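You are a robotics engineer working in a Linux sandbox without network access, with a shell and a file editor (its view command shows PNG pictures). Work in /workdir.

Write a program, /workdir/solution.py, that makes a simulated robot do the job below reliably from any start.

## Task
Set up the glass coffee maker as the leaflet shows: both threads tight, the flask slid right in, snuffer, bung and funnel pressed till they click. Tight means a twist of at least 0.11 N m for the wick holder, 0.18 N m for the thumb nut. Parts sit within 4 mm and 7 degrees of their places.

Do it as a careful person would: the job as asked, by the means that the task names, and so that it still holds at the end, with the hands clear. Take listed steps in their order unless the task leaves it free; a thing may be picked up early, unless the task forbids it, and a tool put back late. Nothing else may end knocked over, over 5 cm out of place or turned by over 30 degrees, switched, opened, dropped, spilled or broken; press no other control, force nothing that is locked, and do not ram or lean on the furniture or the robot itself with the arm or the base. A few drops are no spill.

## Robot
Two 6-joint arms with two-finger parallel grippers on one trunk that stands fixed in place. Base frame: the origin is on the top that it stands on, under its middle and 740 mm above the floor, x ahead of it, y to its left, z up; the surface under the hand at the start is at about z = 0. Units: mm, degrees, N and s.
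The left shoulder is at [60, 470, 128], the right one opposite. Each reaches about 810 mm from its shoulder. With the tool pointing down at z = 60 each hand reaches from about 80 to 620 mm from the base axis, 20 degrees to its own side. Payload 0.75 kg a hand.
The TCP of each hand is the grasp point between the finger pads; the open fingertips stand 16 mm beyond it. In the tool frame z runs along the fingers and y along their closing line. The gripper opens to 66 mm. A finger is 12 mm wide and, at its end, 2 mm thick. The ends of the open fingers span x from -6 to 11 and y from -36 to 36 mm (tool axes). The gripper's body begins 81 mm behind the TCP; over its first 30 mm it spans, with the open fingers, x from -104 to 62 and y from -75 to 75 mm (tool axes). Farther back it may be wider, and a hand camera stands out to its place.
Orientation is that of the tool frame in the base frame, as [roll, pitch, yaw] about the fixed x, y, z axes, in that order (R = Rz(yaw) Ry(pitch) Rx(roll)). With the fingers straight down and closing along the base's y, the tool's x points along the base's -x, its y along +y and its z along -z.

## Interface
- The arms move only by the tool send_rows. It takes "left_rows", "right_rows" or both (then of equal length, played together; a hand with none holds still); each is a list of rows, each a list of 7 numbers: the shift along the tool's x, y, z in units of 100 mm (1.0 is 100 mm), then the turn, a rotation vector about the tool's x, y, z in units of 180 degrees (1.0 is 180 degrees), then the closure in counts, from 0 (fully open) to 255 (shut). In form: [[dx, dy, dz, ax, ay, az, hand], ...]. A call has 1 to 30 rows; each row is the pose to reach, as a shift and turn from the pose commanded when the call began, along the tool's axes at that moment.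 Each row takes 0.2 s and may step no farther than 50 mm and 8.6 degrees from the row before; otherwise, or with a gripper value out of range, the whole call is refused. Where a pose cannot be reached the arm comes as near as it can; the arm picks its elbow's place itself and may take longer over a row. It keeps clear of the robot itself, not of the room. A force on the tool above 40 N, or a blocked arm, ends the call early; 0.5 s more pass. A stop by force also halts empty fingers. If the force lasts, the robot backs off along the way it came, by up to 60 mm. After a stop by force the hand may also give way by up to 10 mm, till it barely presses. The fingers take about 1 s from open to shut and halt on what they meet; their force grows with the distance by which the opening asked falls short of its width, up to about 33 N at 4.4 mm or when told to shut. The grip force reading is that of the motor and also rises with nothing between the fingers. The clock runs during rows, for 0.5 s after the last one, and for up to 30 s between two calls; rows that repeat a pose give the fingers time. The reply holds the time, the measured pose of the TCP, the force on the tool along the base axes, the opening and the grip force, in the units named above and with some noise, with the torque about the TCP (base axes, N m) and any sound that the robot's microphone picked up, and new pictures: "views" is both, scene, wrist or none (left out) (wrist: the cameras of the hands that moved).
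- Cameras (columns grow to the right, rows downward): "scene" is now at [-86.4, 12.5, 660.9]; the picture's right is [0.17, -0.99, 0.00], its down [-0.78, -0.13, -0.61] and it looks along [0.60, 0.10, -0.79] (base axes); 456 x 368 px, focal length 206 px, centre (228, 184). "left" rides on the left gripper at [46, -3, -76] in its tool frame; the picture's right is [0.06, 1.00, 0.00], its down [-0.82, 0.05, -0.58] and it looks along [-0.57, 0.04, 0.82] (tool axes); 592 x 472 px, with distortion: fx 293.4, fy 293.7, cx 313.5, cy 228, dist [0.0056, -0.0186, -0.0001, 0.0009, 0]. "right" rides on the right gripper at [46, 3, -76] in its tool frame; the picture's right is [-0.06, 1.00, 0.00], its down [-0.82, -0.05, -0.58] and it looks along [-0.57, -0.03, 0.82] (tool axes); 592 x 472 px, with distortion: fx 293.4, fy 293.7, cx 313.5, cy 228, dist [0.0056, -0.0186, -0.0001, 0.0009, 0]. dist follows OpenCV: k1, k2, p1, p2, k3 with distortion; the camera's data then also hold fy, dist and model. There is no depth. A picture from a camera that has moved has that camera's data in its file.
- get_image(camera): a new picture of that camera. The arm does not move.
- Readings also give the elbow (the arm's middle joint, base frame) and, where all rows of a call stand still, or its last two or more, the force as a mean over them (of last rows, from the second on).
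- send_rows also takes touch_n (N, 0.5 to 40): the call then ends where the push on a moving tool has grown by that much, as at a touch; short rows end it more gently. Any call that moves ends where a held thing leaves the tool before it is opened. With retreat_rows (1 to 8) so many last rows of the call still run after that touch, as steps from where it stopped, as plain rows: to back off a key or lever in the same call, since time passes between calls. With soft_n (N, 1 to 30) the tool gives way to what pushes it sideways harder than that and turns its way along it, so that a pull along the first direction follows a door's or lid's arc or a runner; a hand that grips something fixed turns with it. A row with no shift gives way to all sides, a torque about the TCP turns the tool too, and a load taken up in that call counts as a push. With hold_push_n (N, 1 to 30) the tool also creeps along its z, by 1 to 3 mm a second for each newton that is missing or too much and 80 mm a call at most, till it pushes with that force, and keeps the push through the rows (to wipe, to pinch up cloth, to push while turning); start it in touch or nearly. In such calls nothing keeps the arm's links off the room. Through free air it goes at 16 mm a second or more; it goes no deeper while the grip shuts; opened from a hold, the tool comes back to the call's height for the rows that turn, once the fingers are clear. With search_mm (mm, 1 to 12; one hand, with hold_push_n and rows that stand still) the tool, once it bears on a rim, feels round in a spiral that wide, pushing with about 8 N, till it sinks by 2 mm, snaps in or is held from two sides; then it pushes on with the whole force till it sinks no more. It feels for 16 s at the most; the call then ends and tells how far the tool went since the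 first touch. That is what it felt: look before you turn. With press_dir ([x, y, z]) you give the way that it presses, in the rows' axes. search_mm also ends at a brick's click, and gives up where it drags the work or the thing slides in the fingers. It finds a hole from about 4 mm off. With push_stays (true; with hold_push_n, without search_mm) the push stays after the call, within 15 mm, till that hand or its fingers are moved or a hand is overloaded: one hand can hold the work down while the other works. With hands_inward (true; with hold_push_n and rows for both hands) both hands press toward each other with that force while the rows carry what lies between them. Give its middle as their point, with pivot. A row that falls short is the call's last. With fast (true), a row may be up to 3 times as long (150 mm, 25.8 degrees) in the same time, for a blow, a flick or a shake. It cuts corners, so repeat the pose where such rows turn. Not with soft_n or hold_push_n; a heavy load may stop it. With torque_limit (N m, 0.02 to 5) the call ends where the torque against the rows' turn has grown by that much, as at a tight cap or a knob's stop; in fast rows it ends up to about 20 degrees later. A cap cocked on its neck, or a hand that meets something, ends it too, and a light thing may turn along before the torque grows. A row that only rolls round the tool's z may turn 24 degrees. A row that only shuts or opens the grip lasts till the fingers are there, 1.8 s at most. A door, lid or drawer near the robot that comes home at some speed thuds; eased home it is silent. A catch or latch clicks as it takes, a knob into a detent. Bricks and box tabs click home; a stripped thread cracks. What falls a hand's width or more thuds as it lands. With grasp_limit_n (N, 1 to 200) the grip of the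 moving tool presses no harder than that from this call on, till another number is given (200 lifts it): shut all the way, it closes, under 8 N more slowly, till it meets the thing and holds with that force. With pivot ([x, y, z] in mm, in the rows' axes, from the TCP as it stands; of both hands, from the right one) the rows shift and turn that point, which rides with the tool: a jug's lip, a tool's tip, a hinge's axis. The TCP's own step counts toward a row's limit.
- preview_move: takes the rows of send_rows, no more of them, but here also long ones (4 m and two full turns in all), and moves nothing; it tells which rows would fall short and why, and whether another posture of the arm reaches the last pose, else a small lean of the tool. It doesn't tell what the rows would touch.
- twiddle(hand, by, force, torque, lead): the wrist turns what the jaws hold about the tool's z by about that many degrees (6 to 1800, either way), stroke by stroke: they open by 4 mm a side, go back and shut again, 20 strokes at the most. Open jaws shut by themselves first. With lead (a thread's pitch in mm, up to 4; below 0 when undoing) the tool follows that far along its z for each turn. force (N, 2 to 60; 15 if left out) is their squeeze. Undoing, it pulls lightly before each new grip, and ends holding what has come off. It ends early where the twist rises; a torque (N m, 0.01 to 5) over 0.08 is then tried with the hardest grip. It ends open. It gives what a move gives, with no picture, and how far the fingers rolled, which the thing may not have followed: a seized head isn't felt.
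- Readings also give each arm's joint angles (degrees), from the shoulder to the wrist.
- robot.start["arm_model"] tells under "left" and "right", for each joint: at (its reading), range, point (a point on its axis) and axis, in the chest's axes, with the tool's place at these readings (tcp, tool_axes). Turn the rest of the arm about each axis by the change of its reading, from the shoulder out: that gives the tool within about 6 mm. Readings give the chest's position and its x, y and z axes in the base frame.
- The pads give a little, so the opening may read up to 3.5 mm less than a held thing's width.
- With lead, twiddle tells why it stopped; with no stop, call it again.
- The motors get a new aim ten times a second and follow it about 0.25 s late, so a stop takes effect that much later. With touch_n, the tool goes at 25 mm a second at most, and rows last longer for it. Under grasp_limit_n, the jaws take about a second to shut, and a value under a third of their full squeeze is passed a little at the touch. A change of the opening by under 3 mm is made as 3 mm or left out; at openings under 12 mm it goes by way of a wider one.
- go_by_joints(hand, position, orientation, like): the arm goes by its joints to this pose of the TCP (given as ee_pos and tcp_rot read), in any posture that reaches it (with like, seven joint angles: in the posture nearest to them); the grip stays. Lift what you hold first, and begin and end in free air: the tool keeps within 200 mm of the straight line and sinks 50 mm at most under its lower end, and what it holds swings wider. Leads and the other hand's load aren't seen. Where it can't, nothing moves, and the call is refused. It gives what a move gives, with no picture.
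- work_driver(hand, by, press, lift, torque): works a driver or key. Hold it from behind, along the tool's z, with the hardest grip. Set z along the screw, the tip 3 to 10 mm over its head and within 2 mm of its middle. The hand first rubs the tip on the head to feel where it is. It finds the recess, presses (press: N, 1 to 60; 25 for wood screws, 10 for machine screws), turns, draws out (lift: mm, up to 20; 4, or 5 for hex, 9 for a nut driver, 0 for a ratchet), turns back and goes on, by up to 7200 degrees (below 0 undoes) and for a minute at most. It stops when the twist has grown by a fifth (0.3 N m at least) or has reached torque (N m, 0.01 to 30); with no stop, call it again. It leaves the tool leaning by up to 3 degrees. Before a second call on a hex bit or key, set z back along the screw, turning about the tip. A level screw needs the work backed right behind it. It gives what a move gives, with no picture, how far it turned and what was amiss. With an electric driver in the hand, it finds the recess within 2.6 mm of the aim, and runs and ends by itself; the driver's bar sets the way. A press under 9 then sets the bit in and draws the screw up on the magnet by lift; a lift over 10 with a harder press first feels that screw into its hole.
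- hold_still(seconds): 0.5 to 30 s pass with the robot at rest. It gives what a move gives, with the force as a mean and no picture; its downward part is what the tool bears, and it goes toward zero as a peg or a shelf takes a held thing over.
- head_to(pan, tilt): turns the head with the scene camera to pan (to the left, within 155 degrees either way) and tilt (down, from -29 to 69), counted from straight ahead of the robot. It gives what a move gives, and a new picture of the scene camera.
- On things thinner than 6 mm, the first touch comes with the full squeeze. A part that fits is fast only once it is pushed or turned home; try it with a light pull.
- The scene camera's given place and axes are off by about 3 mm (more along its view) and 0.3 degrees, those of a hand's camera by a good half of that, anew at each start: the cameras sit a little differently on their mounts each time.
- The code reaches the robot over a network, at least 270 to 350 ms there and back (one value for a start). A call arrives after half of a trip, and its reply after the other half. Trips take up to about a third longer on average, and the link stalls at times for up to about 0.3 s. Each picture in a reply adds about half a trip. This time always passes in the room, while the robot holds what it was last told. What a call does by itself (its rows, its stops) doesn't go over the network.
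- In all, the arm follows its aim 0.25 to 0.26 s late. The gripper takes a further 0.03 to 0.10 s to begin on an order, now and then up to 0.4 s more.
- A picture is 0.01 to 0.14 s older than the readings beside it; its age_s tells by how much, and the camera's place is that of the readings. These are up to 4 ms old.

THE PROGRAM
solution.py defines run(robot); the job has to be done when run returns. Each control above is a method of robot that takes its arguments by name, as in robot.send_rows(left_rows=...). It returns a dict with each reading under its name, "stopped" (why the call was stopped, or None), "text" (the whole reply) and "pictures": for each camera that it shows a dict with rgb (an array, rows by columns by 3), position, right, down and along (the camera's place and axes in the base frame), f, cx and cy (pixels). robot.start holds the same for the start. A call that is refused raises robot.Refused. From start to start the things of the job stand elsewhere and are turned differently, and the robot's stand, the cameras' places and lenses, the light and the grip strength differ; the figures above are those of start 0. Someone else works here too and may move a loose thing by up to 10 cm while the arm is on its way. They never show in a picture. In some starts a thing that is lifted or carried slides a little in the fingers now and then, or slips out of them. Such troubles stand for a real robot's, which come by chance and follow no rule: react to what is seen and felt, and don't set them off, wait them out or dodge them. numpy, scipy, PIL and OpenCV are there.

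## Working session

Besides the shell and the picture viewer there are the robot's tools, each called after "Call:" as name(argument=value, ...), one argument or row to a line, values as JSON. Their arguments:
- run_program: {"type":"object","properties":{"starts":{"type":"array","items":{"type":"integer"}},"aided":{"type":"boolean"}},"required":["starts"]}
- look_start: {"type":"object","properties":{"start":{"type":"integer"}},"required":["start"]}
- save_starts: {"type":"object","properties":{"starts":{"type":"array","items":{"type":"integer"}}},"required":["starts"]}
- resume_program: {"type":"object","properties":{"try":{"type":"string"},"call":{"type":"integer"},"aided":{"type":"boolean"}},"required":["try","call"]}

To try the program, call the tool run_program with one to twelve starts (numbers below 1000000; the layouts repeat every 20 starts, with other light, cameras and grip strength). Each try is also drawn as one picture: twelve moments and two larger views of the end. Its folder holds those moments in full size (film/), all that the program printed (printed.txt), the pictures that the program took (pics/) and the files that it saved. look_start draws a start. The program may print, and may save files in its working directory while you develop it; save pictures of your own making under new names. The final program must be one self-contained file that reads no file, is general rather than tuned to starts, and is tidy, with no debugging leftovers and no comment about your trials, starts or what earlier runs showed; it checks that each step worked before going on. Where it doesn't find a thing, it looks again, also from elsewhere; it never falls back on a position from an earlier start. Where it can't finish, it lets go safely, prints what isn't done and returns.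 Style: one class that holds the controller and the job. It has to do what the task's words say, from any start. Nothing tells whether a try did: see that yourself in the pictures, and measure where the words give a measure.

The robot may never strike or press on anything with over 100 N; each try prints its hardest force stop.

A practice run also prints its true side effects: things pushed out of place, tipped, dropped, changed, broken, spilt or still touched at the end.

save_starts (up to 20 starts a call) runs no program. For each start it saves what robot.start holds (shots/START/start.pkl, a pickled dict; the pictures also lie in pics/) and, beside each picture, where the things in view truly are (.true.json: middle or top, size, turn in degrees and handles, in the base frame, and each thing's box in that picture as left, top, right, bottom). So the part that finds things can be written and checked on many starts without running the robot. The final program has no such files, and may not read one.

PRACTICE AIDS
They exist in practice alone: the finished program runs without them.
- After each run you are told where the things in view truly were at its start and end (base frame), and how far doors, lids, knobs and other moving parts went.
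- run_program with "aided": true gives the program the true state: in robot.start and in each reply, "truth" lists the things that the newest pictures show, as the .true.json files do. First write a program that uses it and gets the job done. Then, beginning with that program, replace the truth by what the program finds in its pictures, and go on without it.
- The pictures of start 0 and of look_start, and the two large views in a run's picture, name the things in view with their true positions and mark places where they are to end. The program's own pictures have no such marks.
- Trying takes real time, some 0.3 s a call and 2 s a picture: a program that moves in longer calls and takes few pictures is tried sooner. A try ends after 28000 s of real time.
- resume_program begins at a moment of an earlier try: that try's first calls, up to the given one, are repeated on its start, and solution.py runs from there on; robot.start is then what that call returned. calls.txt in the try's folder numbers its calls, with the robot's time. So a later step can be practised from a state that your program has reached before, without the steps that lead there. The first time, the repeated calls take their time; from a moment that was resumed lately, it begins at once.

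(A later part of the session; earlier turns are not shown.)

```bash
cd /workdir && cat src/e_world.py src/g_survey.py
```

```text
# ---------------------------------------------------------- what is where

LENS = {"left": "left camera", "right": "right camera", "scene": "scene camera"}
FOOT = {hand: hand + " shoulder" for hand in HANDS}
SLOTS = ([(hand, kind) for hand in HANDS for kind in ("offset", "flex", "drift")]
         + [*LENS.values(), *FOOT.values(), *THINGS])
SLOT = {name: slice(6 * index, 6 * index + 6) for index, name in enumerate(SLOTS)}
PROBES = np.vstack([np.zeros(6 * len(SLOTS)), PROBE * np.eye(6 * len(SLOTS))])
JOINT_DOUBTS = {"offset": (1.2, 1.2, 1.2, 3, 3, 3), "flex": (0, 0.03, 0.03, 0.15, 0.25, 0),
                "drift": (0.07, 0.07, 0.07, 0.15, 0.15, 0.2)}
USUAL_FLEX = np.array([0, -0.03, -0.035, -0.19, -0.3, 0])
LEAFLET_TOP, OVERHANG = (0, 0, 1, 275), 35
ANCHORS = {STAND: ((0, 0, 6), "steel"), BURNER: ((0, 0, 20), "copper"), WICK: ((0, 0, 10), "brass"),
           SNUFFER: ((0, 0, 14), "steel"), BRACKET: ((0, 0, 14), "dark"), NUT: ((0, 0, 16), "brass"),
           FLASK: ((0, 0, 36), "glass"), BUNG: ((0, 0, 18), "red"), FUNNEL: ((0, 0, 160), "glass"),
           ROD: ((0, 0, 48), "white"), LID: ((0, 0, 10), "dark"), FULL_RACK: ((-30, 0, 150), "glass")}
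LEAST_FIT = {FLASK: 0.45, FUNNEL: 0.4, RACK: 0.37, FULL_RACK: 0.35}
PLAIN_FIT, SURE = 0.57, 13
NOWHERE = shift(0, 0, -5000)
SIGHT_STEPS = np.r_[1.5, 2.5, np.arange(4, 30, 2), np.arange(30, 300, 4)]


def reach_for(view, name):
    """How far off a camera can tell a thing from others."""
    return 380 if GIRTH[name] < 16 else view.reach


class CoffeeMakerJob:
    """Keeps track of arms and parts in one Kalman filter, moves the arms and does the job."""

    def __init__(self, robot):
        self.robot = robot
        self.random = np.random.default_rng(0)
        self.shoulder = {hand: np.array(robot.start["arm_model"][hand]["point"][1]) + robot.start["chest position"]
                         for hand in HANDS}
        self.read_tool, self.joints, self.gap, self.order = {}, {}, {}, {}
        self.slack, self.came = {}, {hand: np.zeros(6) for hand in HANDS}
        self.opening = {hand: WIDEST for hand in HANDS}
        self.parent, self.base, self.wood = {}, {}, {}
        self.lost = set(THINGS).difference(IN_RACK)
        self.sides = (-560, 560)
        self.table = prism([(x, y) for x in (-50, 380) for y in (-340, 340)])
        self.leaflet = np.vstack([self.table + [0, 0, 0, 20], LEAFLET_TOP])  # till it is found it may be anywhere
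        self.daring, self.heard = 0, ""
        self.turned = dict.fromkeys(THREADS, 0)
        self.bias = np.zeros(6 * len(SLOTS))
        self.doubt = np.zeros((len(self.bias),) * 2)
        self.read(robot.start)
        for hand in HANDS:
            self.resync(hand)
            self.put(FOOT[hand], None, shift(self.shoulder[hand]), (2, 2, 2, 0.15, 0.15, 0))
            self.put(LENS[hand], hand, inv(self.read_tool[hand]) @ lens_pose(robot.start["pictures"][hand]),
                     (1.8, 1.8, 2.5, 0.18, 0.18, 0.18))
            self.bias[SLOT[hand, "flex"]] = USUAL_FLEX
            for kind, doubts in JOINT_DOUBTS.items():
                self.doubt[SLOT[hand, kind], SLOT[hand, kind]] = np.diag(np.square(doubts))
        for name in THINGS:
            self.put(name, RACK if name in IN_RACK else None, IN_RACK.get(name, NOWHERE), (1, 1, 0.5, 0.7, 0.7, 0))

    # ------------------------------------------------------------- filter

    def put(self, name, parent, pose, doubts):
        """Place a thing anew, with these standard deviations along and about its own axes."""
        self.parent[name], self.base[name] = parent, pose
        self.doubt[SLOT[name]] = self.doubt[:, SLOT[name]] = 0
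        self.loosen(name, doubts)

    def loosen(self, name, doubts, frame=np.eye(4)):
        """Allow that a thing has moved, along and about the axes of a frame that is given in its own."""
        self.doubt[SLOT[name], SLOT[name]] += scatter(doubts, frame)

    def forget_drift(self, hand, turned):
        """What is known of an arm's small local errors fades as it moves."""
        slot, kept = SLOT[hand, "drift"], np.exp(-np.abs(turned * JOINT_EFFORT).sum() / 50)
        self.bias[slot] *= kept
        self.doubt[slot] *= kept
        self.doubt[:, slot] *= kept
        self.doubt[slot, slot] += (1 - kept ** 2) * np.diag(np.square(JOINT_DOUBTS["drift"]))

    def true_links(self, hand, joints, errors=PROBES[0]):
        offset, flex, drift = ((self.bias + errors)[..., SLOT[hand, kind]] for kind in JOINT_DOUBTS)
        frames = links(np.zeros(3), joints + offset + drift + flex * own_weight(joints))
        return self.pose(FOOT[hand], errors)[..., None, :, :] @ frames

    def tool_at(self, hand, joints):
        return self.true_links(hand, joints)[..., 6, :, :]

    def solve(self, hand, pose):
        """The joint readings at which the tool truly has a pose."""
        offset, flex, drift = (self.bias[SLOT[hand, kind]] for kind in JOINT_DOUBTS)
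        joints = inverse(np.zeros(3), inv(self.base[FOOT[hand]]) @ pose) - offset - drift
        return joints - flex * own_weight(joints)

    def pose(self, name, errors=PROBES[0]):
        if name is None:
            return np.eye(4)
        if name in HANDS:
            return self.true_links(name, self.joints[name], errors)[..., 6, :, :]
        own = self.base[name] if errors.ndim == 1 else self.base[name] @ nudge(errors[:, SLOT[name]])
        return self.pose(self.parent[name], errors) @ own

    def within(self, frame, name):
        return inv(self.pose(frame)) @ self.pose(name)

    def relation(self, frame, name, errors=0):
        """A thing's pose in a frame, and how that varies with all that is in doubt."""
        poses = inv(self.pose(frame, PROBES + errors)) @ self.pose(name, PROBES + errors)
        return poses[0], six_of(inv(poses[0]) @ poses[1:]).T / PROBE

    def attach(self, name, parent):
        """From now on a thing moves with another."""
        self.base[name], slope = self.relation(parent, name)
        self.parent[name] = parent
        self.doubt[SLOT[name]] = slope @ self.doubt
        self.doubt[:, SLOT[name]] = self.doubt @ slope.T

    def learn(self, frame, name, pose, weight, pull=np.zeros(6), noise=np.zeros((6, 6))):
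        """Take in that a thing has about this pose in a frame; weight and pull are those of the measurement's cost."""
        errors = 0 * self.bias
        for _ in range(3):
            expected, slope = self.relation(frame, name, errors)
            gain = self.doubt @ slope.T @ inv(np.eye(6) + weight @ (slope @ self.doubt @ slope.T + noise))
            errors = gain @ (pull + weight @ (six_of(inv(expected) @ pose) + slope @ errors))
        self.doubt -= gain @ weight @ slope @ self.doubt
        self.doubt = (self.doubt + self.doubt.T) / 2
        self.bias += errors
        for thing in self.base:
            self.base[thing] = self.base[thing] @ nudge(errors[SLOT[thing]])
            self.bias[SLOT[thing]] = 0

    def pin(self, name, parent, pose, doubts):
        """Take in that a thing rests on another with this pose."""
        self.attach(name, parent)
        self.learn(parent, name, pose, np.diag(1 / np.square(doubts)))

    def known(self, name):
        return not any(name in self.family(lost) for lost in self.lost)

    def held(self, hand):
        return next((name for name in THINGS if self.parent.get(name) == hand), None)

    def family(self, name):
        """A part and all that sits on it."""
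        return [name] + [member for child in THINGS if self.parent.get(child) == name for member in self.family(child)]

    # ------------------------------------------------------------- seeing

    def view(self, camera, picture=None):
        """A picture, with the robot marked in it and the colour of the table's wood."""
        view = view_of(LENS[camera], picture or self.robot.get_image(camera=camera)["pictures"][camera])
        into = inv(self.pose(view.camera))
        pieces, balls = [], [FIXED_BALLS]
        for hand in HANDS:
            pieces += list(carry(into @ self.pose(hand), finger_slices(self.gap[hand])))
            balls += [np.column_stack(self.limbs(hand, self.joints[hand]))] * (hand != camera)
        balls = np.vstack(balls)
        cover_with(view, pieces, np.c_[carry(into, balls[:, :3]), balls[:, 3]], 2 if camera == "scene" else 4)
        points = plan_points().reshape(-1, 3)
        points = points[beyond(self.table, points) < 0]
        cells, shown = cells_of(view, carry(into, points))
        hues = view.hues[cells][shown]
        woody = hues[(hues[:, 1] > 0.08) & (hues[:, 1] < 0.35) & (hues[:, 2] > 0.22)]
        if len(woody) > max(300, len(hues) / 3) or not self.wood:
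            self.wood[camera] = np.median(woody, 0)
        view.wood = self.wood.get(camera, self.wood.get("scene"))
        view.reach = 1100 if camera == "scene" else 520
        return view

    def squash(self, name):
        """The linear map by which the fingers flatten the rubber bung, in its own axes."""
        hand = self.parent.get(name)
        if name != BUNG or hand not in HANDS:
            return np.eye(3)
        across = self.within(name, hand)[:3, 1]
        return np.eye(3) - np.outer(across, across) * max(1 - (self.gap[hand] + 1) / STEPS[name].width, 0)

    def model(self, view, name, pose, others=(), count=400):
        """The edges and the painted spots of a thing that a camera sees when the thing has this pose before it."""
        squash = self.squash(name)
        eye = inv(squash) @ inv(pose)[:3, 3]
        step = max(2.5 * norm(eye - HULLS[name]).min() / view.focal[0], 0.8)
        points, normals = contour(SHAPES[name], eye, min(step, GIRTH[name] / 3))
        spots, outward, paints = skin(name, 4)
        front = np.flatnonzero((outward * unit(eye - spots)).sum(1) > 0.3)
        opaque = [[body for body in shape if body.paint != "glass"] for shape in (SHAPES[name], *others)]

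        def in_sight(points, most):
            pixels = project(view, carry(pose, points))
            chosen = np.flatnonzero((np.abs(pixels - view.centre) < np.add(view.centre, 60)).all(1))
            chosen = self.random.permutation(chosen)[:2 * most]
            ways = eye - points[chosen]
            rays = points[chosen, None] + unit(ways)[:, None] * np.minimum(SIGHT_STEPS, norm(ways)[:, None])[..., None]
            free = np.ones(len(chosen), bool)
            for shape in opaque:
                free[free] = distance_to(shape, rays[free]).min(1) > -0.5
            return chosen[free][:most]

        edges, painted = in_sight(points, count), front[in_sight(spots[front], 20 + count // 5)]
        return SimpleNamespace(points=points[edges] @ squash, normals=unit(normals[edges] @ inv(squash)),
                               spots=spots[painted] @ squash, paints=paints[painted])

    def fit_fingers(self, hand):
        """Find how a hand's camera sits, from where it sees the open fingers."""
        view = self.view(hand)
        view.cover[1:-1, 1:-1] = UNCOVERED
        prior, slope = self.relation(view.camera, hand)
        model, spread = fingertip_model(inv(prior)[:3, 3]), slope @ self.doubt @ slope.T
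        fit = snap(view, model, search(view, model, prior, spread, self.random), prior, spread)
        if fit.fit > 0.7:
            self.learn(view.camera, hand, fit.pose, fit.weight, fit.pull, scatter((0.3, 0.2, 0.5, 0.2, 0.2, 0.2)))

    def sight(self, view, name):
        """Seek a thing in a picture near where it is thought to be and learn from it; None if that is unclear."""
        prior, slope = self.relation(view.camera, name)
        others = [placed(SHAPES[other], self.within(name, other)) for other in THINGS if other != name
                  and norm(self.within(name, other)[:3, 3]) < BULK[name] + BULK[other] + 80]
        model = self.model(view, name, prior, others)
        if cells_of(view, carry(prior, model.points))[1].sum() < 24:
            return None
        middle = model.points.mean(0)
        ray, size = middle - inv(prior)[:3, 3], np.sqrt(np.mean(norm(model.points - middle) ** 2))
        slip = 0.12 + 0.15 * norm(ray) / view.focal[0]
        noise = scatter(slip * np.array([1, 1, norm(ray) / size, 80 / size, 80 / size, 60 / size]), facing(middle, ray))
        spread = slope @ self.doubt @ slope.T + noise
        pose = search(view, model, prior, spread, self.random)
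        model = self.model(view, name, pose, others)
        if len(model.points) < 24:
            return None
        fit = snap(view, model, pose, prior, spread)
        self.last = fit, model, evidence(view, model, fit.pose[None])[0], prior, spread
        if fit.shown < 24 or fit.fit < 0.8 * LEAST_FIT.get(name, PLAIN_FIT):
            return False if fit.fit < 0.35 else None
        self.learn(view.camera, name, fit.pose, fit.weight, fit.pull, noise)
        return True

    def look(self, camera):
        """Take a picture, sight what it should show and seek in it what is missing."""
        view = self.view(camera)
        hulls = {name: carry(self.within(view.camera, name), HULLS[name]) for name in THINGS}
        share = {name: (cells_of(view, hull)[1] & (norm(hull) < view.reach)).mean() for name, hull in hulls.items()}
        names = sorted(filter(share.get, share), key=lambda name: -share[name] * BULK[name] / norm(hulls[name]).mean())
        before, trials = (self.bias, self.doubt, self.base), []
        for first in range(min(len(names), 3) or 1):
            self.bias, self.doubt, self.base = (store.copy() for store in before)
            verdicts = {name: self.sight(view, name) for name in names[first:] + names[:first]}
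            seen = [name for name in verdicts if verdicts[name]]
            absent = [name for name in verdicts if verdicts[name] is False and share[name] > 0.7]
            trials.append((seen, absent, self.bias, self.doubt, self.base))
            if len(absent) < max(len(seen), 1):  # else the first may have been moved and misled the rest
                break
        view.seen, absent, self.bias, self.doubt, self.base = max(trials, key=lambda trial: len(trial[0]))
        self.lost = self.lost.union(name for name in absent if self.parent[name] is None).difference(view.seen)
        view.seen += self.find(view)
        return view

    def survey_table(self, view):
        """Find the table's edges, square to the robot, and the leaflet, the one big thing on it."""
        points = plan_points()
        xs, ys = points[0, :, 0], points[:, 0, 1]
        cells, shown = cells_of(view, carry(inv(self.pose(view.camera)), points))
        light, red, yellow = np.moveaxis((view.hues - view.wood)[cells], -1, 0)
        pale = shown & (yellow + 0.15 * np.clip(light, -0.7, 0.3) < -0.19)
        wood, ahead = shown & ~pale & (red > -0.12), (xs > 200) & (xs < 380)
        self.sides = ys[wood[:, ahead].sum(1) > 0.6 * shown[:, ahead].sum(1)][[0, -1]]
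        seen = wood.sum(0) > 30
        tones = np.interp(xs, xs[seen], np.ma.median(np.ma.array(light - 2 * red, mask=~wood), 0)[seen])
        steps = np.convolve(np.pad(tones, 8, "edge"), np.sign(np.arange(-8, 9)) / 8, "valid")
        edges = [xs[(sense * steps * beside).argmax()] if (sense * steps * beside).max() > 0.2 else end
                 for sense, beside, end in ((-1, xs < -30, xs[0]), (1, xs > 250, xs[-1]))]
        self.table = prism([(x, y) for x in edges for y in self.sides])
        pale = np.uint8(pale & (beyond(self.table, points) < -10))
        pales, woods = (cv2.blur(np.float32(mask), (29, 29)) for mask in (pale, wood))
        near = cv2.dilate(np.uint8((pales > 0.2) & (pales > 5 * woods)), np.ones((37, 37)))
        hidden = points[cv2.morphologyEx(pale & near, cv2.MORPH_OPEN, np.ones((6, 6))) > 0]
        self.leaflet = np.array([(0, 0, 1, NOWHERE[2, 3])])
        if len(hidden):
            self.leaflet = np.vstack([prism(hidden), LEAFLET_TOP])
        if len(hidden) and beyond(self.table, hidden).max() < -25 < hidden[:, 0].min():  # seen whole, it ends at the farthest sightline
            eye = self.pose(view.camera)[:3, 3]
            slopes = prism(cv2.boxPoints(cv2.minAreaRect(np.float32(hidden[:, :2]))), eye)
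            self.leaflet = np.vstack([self.leaflet, slopes[(slopes[:, :3] @ (hidden.mean(0) - eye * [1, 1, 0])).argmax()]])

    def table_points(self, pitch):
        """A grid over the table, without the leaflet's place."""
        grid = plan_points(pitch).reshape(-1, 3)
        return grid[(beyond(self.table, grid) < 0) & (beyond(self.leaflet, grid) > 10)]

    def candidates(self, view, name, reach, rests=(np.eye(4),)):
        """The likeliest places of a thing on the table, each with its evidence."""
        into = inv(self.pose(view.camera))
        pitch = np.clip(GIRTH[name] / 5, 2.5, 6)
        grid = self.table_points(pitch)
        grid = grid[norm(carry(into, grid)) < reach]
        anchor, paint = ANCHORS[name]
        telling = cv2.GaussianBlur(likeness(view, paint), (0, 0), 0.8)
        poses = []
        for rest in rests:
            turns = spin(Z, np.arange(0, 360, 10 if name in ANGULAR or lean_of(rest) % 180 > 1 else 360)) @ rest
            cells, shown = cells_of(view, carry(into, grid + moved(rest, anchor) * UP))
            likely = grid[shown & (telling[cells] > 0.08)]
            likely = self.random.permutation(likely)[:60000 // len(turns)]
            poses += [shift(likely - moved(turn, anchor) * [1, 1, 0]) @ turn for turn in turns]
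        poses = np.vstack(poses)
        if not len(poses):
            return []
        eyes = inv(into @ poses)[:, :3, 3]
        aspects = np.unique(np.round(unit(eyes) * 3), axis=0, return_inverse=True)[1].ravel()
        scores, found = np.zeros(len(poses)), []
        for aspect in set(aspects):
            own = np.flatnonzero(aspects == aspect)
            model = self.model(view, name, into @ poses[own[norm(eyes[own] - eyes[own].mean(0)).argmin()]], count=50)
            scores[own] = np.concatenate([evidence(view, model, into @ poses[own[first:first + 2000]])
                                          for first in range(0, len(own), 2000)])
        while len(found) < 8 and scores.max(initial=0) > 0:
            pose = poses[scores.argmax()]
            alike = np.abs(poses[:, :3, :3] - pose[:3, :3]).max((1, 2)) < 0.3
            scores[alike & (norm(moved(poses, anchor) - moved(pose, anchor)) < 0.2 * GIRTH[name] + 12)] = 0
            found.append(self.judge(view, name, pose, pitch))
        return found

    def judge(self, view, name, pose, doubt):
        """How sure it is that a thing lies on the table near a pose, and its best pose there."""
        camera, frame = self.pose(view.camera), inv(pose) @ shift(pose[:3, 3])
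        yaw = 6 if name in ANGULAR or lean_of(pose) % 180 > 1 else 0
        prior, spread = inv(camera) @ pose, scatter([doubt, doubt, 1, 0, 0, yaw], frame)
        model = self.model(view, name, prior, count=200)
        if len(model.points) < 8:
            return 0, pose
        fit = snap(view, model, search(view, model, prior, spread, self.random), prior, spread)
        sureness = evidence(view, model, fit.pose[None])[0] * fit.fit * (fit.fit > LEAST_FIT.get(name, PLAIN_FIT))
        return sureness * (2 if name == FULL_RACK else 1), camera @ fit.pose

    def blot(self, view, names):
        """Let the patches of a picture that known things explain count for nothing else."""
        for name in names:
            pose = self.within(view.camera, name)
            pixels = project(view, carry(pose, SKINS[name])).round().astype(int)
            for pixel in pixels[(np.abs(pixels) < 1000).all(1)]:
                cv2.circle(view.cover, pixel.tolist(), int(2.5 * view.focal[0] / norm(pose[:3, 3])) + 1, 0, -1)

    def find(self, view):
        """Place those missing things that a picture shows on the table, the surest first; gives their names."""
        self.blot(view, filter(self.known, THINGS) if self.lost else ())
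        finds, found = [], []
        for name in filter(self.lost.__contains__, THINGS):
            shape = FULL_RACK if name == RACK else name
            finds += [(score, name, shape, pose) for score, pose in self.candidates(view, shape, reach_for(view, name))
                      if score > SURE]
        while finds:
            _, name, _, pose = max(finds, key=lambda find: find[0])
            self.put(name, view.camera, inv(self.pose(view.camera)) @ pose, (3, 3, 3, 1, 1, 3 * (name in ANGULAR)))
            self.pin(name, None, shift(-pose[2, 3] * UP) @ pose, (np.inf, np.inf, 0.3, 0.2, 0.2, np.inf))
            self.lost.remove(name)
            found += [member for member in self.family(name) if self.sight(view, member)]
            self.blot(view, self.family(name))
            finds = [(self.judge(view, shape, at, 1)[0] if norm((at - pose)[:2, 3]) < 250 else score, other, shape, at)
                     for score, other, shape, at in finds if other != name]
            finds = [find for find in finds if find[0] > SURE]
        return found

    # ---------------------------------------------------------- searching

    def park(self, hand):
        """Raise a hand over its own side of the table."""
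        inward = -np.sign(self.shoulder[hand][1])
        poses = unchart(self.shoulder[hand], np.array([(inward * azimuth, radius, 280, 0, 0, 20)
                                                       for azimuth in (10, 30) for radius in (330, 400)]))
        if norm(self.pose(hand)[:3, 3] - poses[:, :3, 3]).min() > 40:
            self.go_to_best(hand, poses, self.trouble(hand, poses[:, None]) + np.arange(len(poses)))

    def peer(self, hand, point, distance, elevation, across=np.zeros(3), partner=None):
        """Give a hand's camera a free view of a point from about this far and high, and across a direction."""
        headings, tilts = np.mgrid[-180:180:15, -45:76:10].reshape(2, -1)
        lens, poses, costs = self.base[LENS[hand]], [], []
        for stretch in (1, 1.25, 1.6):
            sightline = carry(lens, np.outer(np.linspace(0, stretch * distance, 21), unit(np.array([0, -0.28, 1]))))
            tools = shift(point) @ spin(Z, headings) @ spin(Y, 180 - tilts) @ shift(-sightline[-1])
            rays = unit(moved(tools, lens[:3, 3]) - point)
            riders = np.vstack([self.riders(hand), np.c_[sightline[2:15], np.zeros(13)]])
            poses.append(tools)
            costs.append(self.trouble(hand, tools[:, None], riders=riders, partner=partner) + 30 * (stretch - 1)
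                         + np.abs(np.degrees(np.arcsin(rays[:, 2])) - elevation) / 3 + 25 * (rays @ across) ** 2
                         + norm((self.solve(hand, tools) - self.joints[hand]) * JOINT_EFFORT) / 30)
        self.go_to_best(hand, np.vstack(poses), np.concatenate(costs))
        return self.look(hand)

    def overlook(self, point):
        """Look down at a point of the table with the nearer hand, from above any tall thing that is missing."""
        hand = "left" if point[1] > 0 else "right"
        self.park(OTHER[hand])
        self.grip(hand, WIDEST)
        return self.peer(hand, point, 380 if self.lost & {STAND, FLASK, RACK} else 280, 70)

    def seek(self, name):
        """Make sure that a thing's place is known: try where it was, what the head sees, then all of the table."""
        if self.known(name):
            return
        root = next(lost for lost in self.lost if name in self.family(lost))
        spots = [self.pose(root)[:3, 3]] * bool(self.pose(root)[2, 3] > -100)
        for hand in HANDS:
            self.park(hand)
        view = self.look("scene")
        guesses = self.candidates(view, FULL_RACK if root == RACK else root, view.reach)
        spots += [pose[:3, 3] * [1, 1, 0] for _, pose in sorted(guesses, key=lambda guess: -guess[0])[:3]]
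        sweep = self.table_points(60)
        sweep = sweep[np.min([norm(sweep - shoulder * [1, 1, 0]) for shoulder in self.shoulder.values()], 0) > 130]
        spots = np.array(spots + sorted(sweep, key=lambda spot: norm(spot - (spots or sweep)[0]))).reshape(-1, 3)
        while len(spots) and not self.known(name):
            spot, spots = spots[0], spots[1:]
            with suppress(RuntimeError):
                view = self.overlook(spot)
                ahead = carry(inv(self.pose(view.camera)), spots[:, None] + 25 * np.vstack([np.eye(3), -np.eye(2, 3)]))
                spots = spots[~(cells_of(view, ahead)[1] & (norm(ahead) < reach_for(view, root))).all(1)]
        if not self.known(name):
            raise RuntimeError(f"the {name} is nowhere to be seen")

    def begin(self):
        """Survey the table, and let both hands' cameras find how their arms truly stand."""
        self.read(self.robot.head_to(pan=0, tilt=66))
        self.put(LENS["scene"], None, lens_pose(self.reply["pictures"]["scene"]), (3, 3, 5, 0.3, 0.3, 0.3))
        for hand in HANDS:
            self.park(hand)
        view = self.view("scene")
        self.survey_table(view)
        self.find(view)
        for hand in HANDS:
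            self.fit_fingers(hand)
        self.seek(STAND)
        for hand in HANDS:
            self.park(OTHER[hand])
            self.peer(hand, self.pose(STAND)[:3, 3], 380, 60)
        for name in (RACK, FLASK):
            self.seek(name)
```

```bash
cd /workdir && cat src/a_geometry.py src/b_shapes.py
```

```text
"""Set up the glass coffee maker with two arms.

Poses are 4 x 4 matrices; lengths are in mm, angles in degrees and forces in N.
"""
from collections import namedtuple
from contextlib import suppress
from functools import cache
from types import SimpleNamespace

import cv2
import numpy as np
from scipy.spatial.distance import cdist
from scipy.spatial.transform import Rotation

X, Y, Z = range(3)
UP = np.array([0.0, 0.0, 1.0])
PROBE = 1e-3


# ------------------------------------------------------------------ poses

def shift(*offset):
    """Pure shift, given as three numbers or as an array of vectors."""
    offset = np.asarray(offset[0] if len(offset) == 1 else offset, float)
    pose = np.tile(np.eye(4), offset.shape[:-1] + (1, 1))
    pose[..., :3, 3] = offset
    return pose


def spin(axis, degrees):
    """Pure turn about X, Y or Z."""
    angle = np.radians(np.asarray(degrees, float))
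    i, j = (axis + 1) % 3, (axis + 2) % 3
    pose = np.tile(np.eye(4), angle.shape + (1, 1))
    pose[..., i, i] = pose[..., j, j] = np.cos(angle)
    pose[..., j, i] = np.sin(angle)
    pose[..., i, j] = -np.sin(angle)
    return pose


def nudge(six):
    """The pose with this shift and rotation vector."""
    six = np.asarray(six, float)
    pose = shift(six[..., :3])
    pose[..., :3, :3] = Rotation.from_rotvec(np.radians(six[..., 3:])).as_matrix()
    return pose


def six_of(pose):
    """The shift and rotation vector of a pose."""
    turn = Rotation.from_matrix(pose[..., :3, :3]).as_rotvec()
    return np.concatenate([pose[..., :3, 3], np.degrees(turn)], -1)


def scatter(doubts, frame=np.eye(4)):
    """The covariance of a pose, from standard deviations along and about the axes of a frame given in its own."""
    moves = six_of(frame @ nudge(PROBE * np.diag(doubts)) @ inv(frame)) / PROBE
    return moves.T @ moves


def facing(point, direction):
    """A frame at a point with its z axis along a direction."""
    return (shift(point) @ spin(Z, np.degrees(np.arctan2(direction[1], direction[0])))
            @ spin(Y, np.degrees(np.arctan2(norm(direction[:2]), direction[2]))))


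def carry(pose, points):
    return points @ np.swapaxes(pose[..., :3, :3], -1, -2) + pose[..., None, :3, 3]


def line(start, end, mm, degrees):
    """Poses on the straight way from start to end, at most these steps apart."""
    way = six_of(inv(start) @ end)
    count = int(max(norm(way[:3]) / mm, norm(way[3:]) / degrees)) + 1
    return start @ nudge(np.arange(1, count + 1)[:, None] / count * way)


def moved(pose, point):
    return (pose @ [*point, 1])[..., :3]


def lean_of(pose):
    """How far a pose's z axis is from upright."""
    return np.degrees(np.arccos(np.clip(pose[..., 2, 2], -1, 1)))


def heading_of(pose):
    return np.degrees(np.arctan2(pose[..., 1, 0], pose[..., 0, 0]))


def wrap(degrees):
    return (np.asarray(degrees) + 180) % 360 - 180


def norm(vectors):
    return np.linalg.norm(vectors, axis=-1)


def unit(vectors):
    return vectors / np.maximum(norm(vectors), 1e-9)[..., None]


inv = np.linalg.inv


# -------------------------------------------------------------------- arm

HANDS = ("left", "right")
OTHER = {"left": "right", "right": "left"}
UPPER_ARM = np.array([59.55, 0.0, 300.0])
FOREARM, HAND_LENGTH = 300.0, 199.8
JOINT_AXES = (Z, Y, Y, Z, Y, Z)
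JOINT_OFFSETS = shift([(0, 0, 0), (0, 0, 0), UPPER_ARM, (0, 0, FOREARM), (0, 0, 0), (0, 0, 0)])
JOINT_LOW = np.array([-170.0, -60, 14, -170, 12, -170])
JOINT_HIGH = np.array([170.0, 66, 170, 170, 122, 170])
JOINT_EFFORT = np.array([1.0, 1.0, 0.8, 0.5, 0.5, 0.3])
LINK_WEIGHTS = ((1, 7.8, (42, 0, 210)), (2, 7.4, (0, 0, 165)), (5, 9.3, (-6, 0, 90)))
FRICTION = np.array([0.32, 0.55, 0.38, 0.06, 0.06, 0.2])
SAG = np.array([0.0, 0.15, 0.15, 1.3, 0.6, 0.0])
COMPLIANCE = np.degrees(1 / np.array([43.0, 265, 227, 20, 37.1, 22]))
CHART_SCALE = np.array([6.0, 1, 1, 1.2, 3, 3])
WIDEST = 66.0
PAD = shift(0, 0, 8)


def links(shoulder, joints):
    """The frames after each joint and, last, that of the tool."""
    frames = [shift(shoulder)]
    for k, axis in enumerate(JOINT_AXES):
        frames.append(frames[-1] @ JOINT_OFFSETS[k] @ spin(axis, joints[..., k]))
    return np.stack(frames[1:] + [frames[-1] @ shift(0, 0, HAND_LENGTH)], -3)


def twists(frames):
    """Per joint, the motion (shift at the origin, turn) that one radian of it gives."""
    axes = np.stack([frames[..., k, :3, axis] for k, axis in enumerate(JOINT_AXES)], -2)
    return np.concatenate([np.cross(frames[..., :6, :3, 3], axes), axes], -1)


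def joint_torques(frames, point, force):
    """The torques (N m) that a force at a point exerts on the joints."""
    wrench = np.concatenate([np.broadcast_to(force, point.shape), np.cross(point, force)], -1)
    return (twists(frames) @ wrench[..., None])[..., 0] / 1000


def own_weight(joints):
    frames = links(np.zeros(3), joints)
    return sum(joint_torques(frames, moved(frames[..., link, :, :], centre), -weight * UP)
               * (np.arange(6) <= link) for link, weight, centre in LINK_WEIGHTS)


def inverse(shoulder, pose):
    """The joints for a tool pose, elbow up and wrist bent forward."""
    wrist = pose[..., :3, 3] - HAND_LENGTH * pose[..., :3, 2] - shoulder
    upper, crank = norm(UPPER_ARM), np.arctan2(UPPER_ARM[0], UPPER_ARM[2])
    bend = np.arccos(np.clip((norm(wrist) ** 2 - upper ** 2 - FOREARM ** 2) / (2 * upper * FOREARM), -1, 1))
    lean = (np.arctan2(norm(wrist[..., :2]), wrist[..., 2]) - crank
            - np.arctan2(FOREARM * np.sin(bend), upper + FOREARM * np.cos(bend)))
    arm = np.degrees([np.arctan2(wrist[..., 1], wrist[..., 0]), lean, bend + crank])
    rest = np.swapaxes(spin(Z, arm[0]) @ spin(Y, arm[1] + arm[2]), -1, -2) @ pose
    hand = np.degrees([np.arctan2(rest[..., 1, 2], rest[..., 0, 2]), np.arccos(np.clip(rest[..., 2, 2], -1, 1)),
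                       np.arctan2(rest[..., 2, 1], -rest[..., 2, 0])])
    return np.stack([*arm, *hand], -1)


def joint_room(joints):
    return np.minimum(joints - JOINT_LOW, JOINT_HIGH - joints).min(-1)


def chart(shoulder, pose):
    """A tool pose as azimuth, radius and height round a shoulder, heading from that azimuth, bank and tilt."""
    x, y, z = pose[:3, 3] - shoulder
    azimuth, heading, bank, tilt = np.degrees([np.arctan2(y, x), np.arctan2(-pose[0, 1], pose[1, 1]),
                                               np.arcsin(pose[2, 1]), np.arctan2(-pose[2, 0], -pose[2, 2])])
    return np.array([azimuth, np.hypot(x, y), z, wrap(heading - azimuth), bank, tilt])


def unchart(shoulder, charted):
    azimuth, radius, z, heading, bank, tilt = np.moveaxis(charted, -1, 0)
    return (shift(shoulder) @ spin(Z, azimuth) @ shift(np.stack([radius, 0 * z, z], -1))
            @ spin(Z, heading) @ spin(X, bank) @ spin(Y, 180 - tilt))


def hand_pose(point, heading, tilt):
    """The tool with its pads at a point, closing level; tilt swings the fingers from straight down toward heading."""
    return shift(point) @ spin(Z, heading) @ spin(Y, 180 - np.asarray(tilt, float)) @ inv(PAD)


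def paired(balls):
    """Balls (x, y, z, radius) and their mirror images across y."""
    balls = np.array(balls, float)
    return np.vstack([balls, balls * [1, -1, 1, 1]])


def finger_balls(gap):
    return paired([(1.5 + edge * x, gap / 2 + y, z, radius) for edge in (-1, 1) for x, y, z, radius in (
        (5.5, 1, 14, 2), (6, 2, 8, 2.5), (7.5, 2.5, 1, 3), (9, 4, -8, 4), (11, 5, -19, 5.5), (13, 7, -32, 7.5),
        (15, 10, -48, 11), (12, 14, -68, 16))])


def finger_slices(gap):
    """The corners of convex pieces that make up the fingers."""
    cuts = [[(3 + edge * width, gap / 2 + y, z) for edge in (-1, 1) for y in (0, thickness)]
            for z, width, thickness in FINGER_CUTS]
    pieces = np.array([near + far for near, far in zip(cuts, cuts[1:])])
    return np.vstack([pieces, pieces * [1, -1, 1]])


FINGER_CUTS = ((16, 6, 2), (6, 8.5, 4.6), (-10, 12, 8.7), (-28, 17, 13.3), (-42, 23, 17), (-46, 22, 42), (-72, 22, 42))
HAND_BALLS = np.vstack([
    [(48, 0, -80, 15), (28, 0, -88, 13), (0, 0, -100, 22), (-45, 0, -125, 20), (0, 0, -130, 36), (0, 0, -165, 34),
     (0, 0, -200, 38)],
    paired([(-72, 8, -120, 19), (-92, 12, -104, 20), (-102, 12, -122, 19)]),
    paired([(x, y, -96, 15) for x in (-8, 8) for y in (20, 42, 63)])])
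ARM_BALLS = ([(1, (0, 0, z), 32) for z in range(60, 271, 30)] + [(1, (0, 0, 300), 42), (2, (0, 0, 0), 45)]
             + [(2, (0, 0, z), 30 if z < 150 else 36) for z in range(30, 271, 30)])
ARM_END, HAND_END = len(ARM_BALLS), len(ARM_BALLS) + len(HAND_BALLS)
FIXED_BALLS = np.vstack([
    paired([(60, 470, 10, 112), (60, 470, 110, 85), (-50, 470, 10, 68), (-100, 470, 10, 68), (-145, 470, 10, 68)]),
    [(0, 0, 20, 54)] + [(-0.25 * z, 0, z, 19) for z in range(60, 560, 12)]])


# ----------------------------------------------------------------- shapes

STAND, BURNER, WICK, SNUFFER = "stand", "burner", "wick holder", "snuffer"
BRACKET, NUT, FLASK, BUNG = "bracket", "thumb nut", "flask", "bung"
FUNNEL, ROD, LID, RACK, FULL_RACK = "funnel", "filter rod", "lid", "funnel holder", "holder with funnel and rod"
THINGS = (STAND, BURNER, WICK, SNUFFER, BRACKET, NUT, FLASK, BUNG, FUNNEL, ROD, LID, RACK)
POST = shift(-72, 0, 0)
FIELD_SCALE, FIELD_RIM = 3, 12


def solid(paint, outline, heights=None, frame=np.eye(4)):
    """A body turned from an (r, z) outline or, with heights, drawn up from an (x, y) outline."""
    outline = np.array(outline, float)
    drawn = outline.copy()
    if heights is None:
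        drawn[drawn[:, 0] == 0, 0] = -FIELD_RIM
    corner = drawn.min(0) - FIELD_RIM
    size = np.ceil((drawn.max(0) + FIELD_RIM - corner) * FIELD_SCALE).astype(int)
    inside = np.zeros(size[::-1], np.uint8)
    cv2.fillPoly(inside, [np.round((drawn - corner) * FIELD_SCALE).astype(np.int32)], 1)
    field = cv2.distanceTransform(1 - inside, cv2.DIST_L2, 5) - cv2.distanceTransform(inside, cv2.DIST_L2, 5)
    return SimpleNamespace(paint=paint, outline=outline, heights=heights, frame=frame, unframe=inv(frame),
                           corner=corner, field=field.T / FIELD_SCALE)


def box(paint, xs, ys, zs):
    return solid(paint, [(xs[0], ys[0]), (xs[1], ys[0]), (xs[1], ys[1]), (xs[0], ys[1])], zs)


def placed(solids, pose):
    return [SimpleNamespace(**{**vars(body), "frame": pose @ body.frame, "unframe": body.unframe @ inv(pose)})
            for body in solids]


def arc(x, y, radius, start, end, count):
    angles = np.radians(np.linspace(start, end, count))
    return list(zip(x + radius * np.cos(angles), y + radius * np.sin(angles)))


def mirrored(half):
    return half + [(x, -y) for x, y in half[::-1]]


def distance_to(solids, points):
    """Signed distance from points to a shape; a solid painted None is a hole in those before it."""
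    distance = np.full(points.shape[:-1], np.inf)
    for body in solids:
        local = points @ body.unframe[:3, :3].T + body.unframe[:3, 3]
        flat = local[..., :2] if body.heights else np.stack([norm(local[..., :2]), local[..., 2]], -1)
        cell = (flat - body.corner) * FIELD_SCALE
        nearest = np.clip(cell, 0, np.array(body.field.shape) - 1)
        index = np.rint(nearest).astype(int)
        gap = body.field[index[..., 0], index[..., 1]] + norm(cell - nearest) / FIELD_SCALE
        if body.heights:
            beyond = np.maximum(body.heights[0] - local[..., 2], local[..., 2] - body.heights[1])
            gap = np.hypot(np.maximum(gap, 0), np.maximum(beyond, 0)) + np.minimum(np.maximum(gap, beyond), 0)
        distance = np.minimum(distance, gap) if body.paint else np.maximum(distance, -gap)
    return distance


def rim_points(outline, step):
    """Points along a closed outline, with the outward normals."""
    sides = np.roll(outline, -1, 0) - outline
    ends = np.cumsum(norm(sides))
    along = np.arange(step / 2, ends[-1], step)
    side = np.searchsorted(ends, along)
    forward = unit(sides[side])
    return outline[side] + sides[side] + (along - ends[side])[:, None] * forward, forward[:, ::-1] * [1, -1]


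@cache
def skin(name, step):
    """Evenly spread points on a thing's surface, with their normals and paints."""
    points, normals, paints = [], [], []
    for body in filter(lambda body: body.paint, SHAPES[name]):
        rim, outward = rim_points(body.outline, step)
        if body.heights:
            low, high = body.heights
            levels = np.linspace(low, high, 2 * int((high - low) / step + 1) + 1)[1::2]
            rows = [(*at, z, *out, 0) for at, out in zip(rim, outward) for z in levels]
            stride = max(1, round(step * FIELD_SCALE))
            grid = np.argwhere(body.field[::stride, ::stride] < -0.5) * stride / FIELD_SCALE + body.corner
            rows += [(*at, z, 0, 0, out) for at in grid for z, out in ((low, -1), (high, 1))]
        else:
            rows = [(r * c, r * s, z, nr * c, nr * s, nz) for (r, z), (nr, nz) in zip(rim, outward) if r > 0.1
                    for c, s in arc(0, 0, 1, z * 40, z * 40 + 360, int(6.3 * r / step) + 3)[1:]]
        rows = np.array(rows).reshape(-1, 6)
        points.append(carry(body.frame, rows[:, :3]))
        normals.append(rows[:, 3:] @ body.frame[:3, :3].T)
        paints += [body.paint] * len(rows)
    return np.vstack(points), np.vstack(normals), np.array(paints)


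def spread_out(points, count):
    """Some of the points, each as far as may be from those before it."""
    chosen = [points[norm(points).argmax()]]
    while len(chosen) < count:
        chosen.append(points[cdist(points, chosen).min(1).argmax()])
    return np.array(chosen)


def contour(solids, eye, step):
    """Points on a shape's edges and silhouettes, each with the normal of the plane through its edge and the eye."""
    points, tangents = [], []
    for body in solids:
        viewpoint = moved(body.unframe, eye)
        sides = unit(np.roll(body.outline, -1, 0) - body.outline)
        sharp = (sides * np.roll(sides, 1, 0)).sum(1) < 0.88
        rim, outward = rim_points(body.outline, step)
        if body.heights:
            facing = ((viewpoint[:2] - body.outline) * sides[:, ::-1]) @ [1, -1] > 0
            rows = [(*at, z, -out[1], out[0], 0) for at, out in zip(rim, outward) for z in body.heights]
            rows += [(*at, z, 0, 0, 1) for at in body.outline[sharp | (facing != np.roll(facing, 1))]
                     for z in np.arange(body.heights[0] + step / 2, body.heights[1], step)]
        else:
            rows = [(r * c, r * s, z, -s, c, 0) for r, z in body.outline[sharp] if r > 1
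                    for c, s in arc(0, 0, 1, 0, 360, int(6.3 * r / step) + 5)[1:]]
            bearing, distance = np.arctan2(viewpoint[1], viewpoint[0]), norm(viewpoint[:2])
            for (r, z), (nr, nz) in zip(rim, outward):
                reach = r * nr - nz * (viewpoint[2] - z)
                if r > 0.5 and abs(reach) < abs(nr) * distance:
                    rows += [(r * np.cos(angle), r * np.sin(angle), z, -nz * np.cos(angle), -nz * np.sin(angle), nr)
                             for angle in bearing + np.arccos(reach / nr / distance) * np.array([-1, 1])]
        rows = np.array(rows).reshape(-1, 6)
        points.append(carry(body.frame, rows[:, :3]))
        tangents.append(rows[:, 3:] @ body.frame[:3, :3].T)
    points = np.vstack(points)
    return points, unit(np.cross(np.vstack(tangents), points - eye))


SHAPES = {
    STAND: [
        solid("steel", mirrored(arc(0, 0, 62, 2, 156.3, 40) + [(-88, 16.7), (-92, 11.7)]), (0, 11.7)),
        solid(None, [(0, 5), (27.8, 5), (27.8, 11.7), (0, 11.7)]),
        solid("steel", [(0, 11.7), (10.8, 11.7), (6.9, 22.9), (6.9, 174), (11.7, 174), (11.7, 176.5), (0, 176.5)],
              frame=POST),
        box("steel", (-76.6, -67.4), (-4.6, 4.6), (176.5, 193.9)),
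        solid("steel", [(0, 193.9), (2.4, 193.9), (2.4, 207), (0, 207)], frame=POST)],
    BURNER: [solid("copper", [(0, 0), (26, 0), (26, 21.5), (21, 26), (10.9, 26), (10.9, 36), (7.85, 36), (7.85, 26), (0, 26)])],
    WICK: [
        solid("brass", [(0, 0), (15.3, 0), (15.3, 14.8), (4.6, 14.8), (4.6, 21.6), (0, 21.6)]),
        solid("white", [(0, 21.6), (3.3, 21.6), (3.3, 27), (0, 27)])],
    SNUFFER: [solid("steel", [(0, 0), (9, 0), (9, 15.3), (5, 17.4), (0, 18)])],
    NUT: [solid("brass", [(0, 0), (9, 0), (9, 12.5), (13.8, 12.5), (13.8, 21.5), (12, 23), (0, 23)])],
    BUNG: [solid("red", [(6.5, 0), (14.5, 0), (14.5, 14), (21, 14), (21, 24), (8.7, 24), (6.5, 22)])],
    FLASK: [
        solid("glass", [(0, 0)] + arc(0, 35.6, 40, -62, 62, 14) + [(18.3, 110.2), (0, 110.2)]),
        solid("dark", [(18.6, 110.2), (25.9, 110.2), (25.9, 125), (18.6, 125)])],
    LID: [solid("dark", [(0, 0), (30.7, 0), (30.7, 5), (37, 5), (37, 8.8), (4.7, 12.2), (4.7, 25.5)]
                + arc(7.2, 28.5, 3, -90, 0, 5) + arc(6.2, 30, 4, 0, 90, 6) + [(0, 34)])],
    BRACKET: [
        solid("dark", mirrored([(12.4, 8.6), (9.4, 11.6), (-9.6, 11.6), (-12.6, 8.6)]), (0, 20)),
        box(None, (-4.8, 4.8), (-4.8, 4.8), (0, 20)),
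        solid("dark", mirrored(arc(72.2, 0, 19.9, 175, 90, 10) + [(95.4, 19.9), (103.4, 23.9), (103.4, 28)]
                               + arc(72.2, 0, 28, 90, 161.5, 10) + [(12.4, 8.9)]), (0, 10))],
    FUNNEL: [
        solid("glass", [(4.6, 0), (6.8, 0), (6.8, 112), (14, 112), (14, 127), (19.5, 128), (24.5, 131), (28.8, 136),
                        (32.2, 143), (34.3, 150), (35, 159), (35, 217), (32.5, 217), (32.5, 159), (30, 144), (23, 133),
                        (4.6, 130)]),
        solid("white", [(34.8, 201.5), (35.1, 201.5), (35.1, 204.5), (34.8, 204.5)])],
    ROD: [solid("white", [(0, 0), (3, 0), (3, 43), (17, 43), (17, 45), (10.5, 53), (3, 53), (3, 100.6), (6.5, 102.6),
                          (6.5, 117), (0, 117)])],
    RACK: [
        box("wood", (-75, 75), (-40, 40), (0, 11.5)), box("wood", (-58, -4), (-23.5, 23), (119, 130)),
        box("wood", (-58, -4), (-23.5, 23), (40, 50)), box("wood", (-58, -4), (23, 33.6), (11.5, 130)),
        box("wood", (30.5, 69.5), (-22, 17), (11.5, 60))],
}
IN_RACK = {FUNNEL: shift(-30, 0, 18), ROD: shift(50, 0, 16)}
ANGULAR = (STAND, BRACKET, RACK, FULL_RACK)
SHAPES[FULL_RACK] = SHAPES[RACK] + [body for name, seat in IN_RACK.items() for body in placed(SHAPES[name], seat)]
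TRUNK = [solid("dark", [(0, 0), (45, 0), (45, 90), (0, 90)]),
         solid("dark", [(0, 0), (32, 0), (32, 700), (0, 700)], frame=spin(Y, -8))]
ARM_BASE = [solid("dark", [(0, 0), (116, 0), (110, 60), (108, 150), (60, 185), (0, 185)])]
SKINS = {name: skin(name, 4)[0] for name in SHAPES}
HULLS = {name: spread_out(points, 60) for name, points in SKINS.items()}
GIRTH = {name: norm(points[:, :2]).max() for name, points in SKINS.items()}
BULK = {name: norm(points).max() for name, points in SKINS.items()}
```

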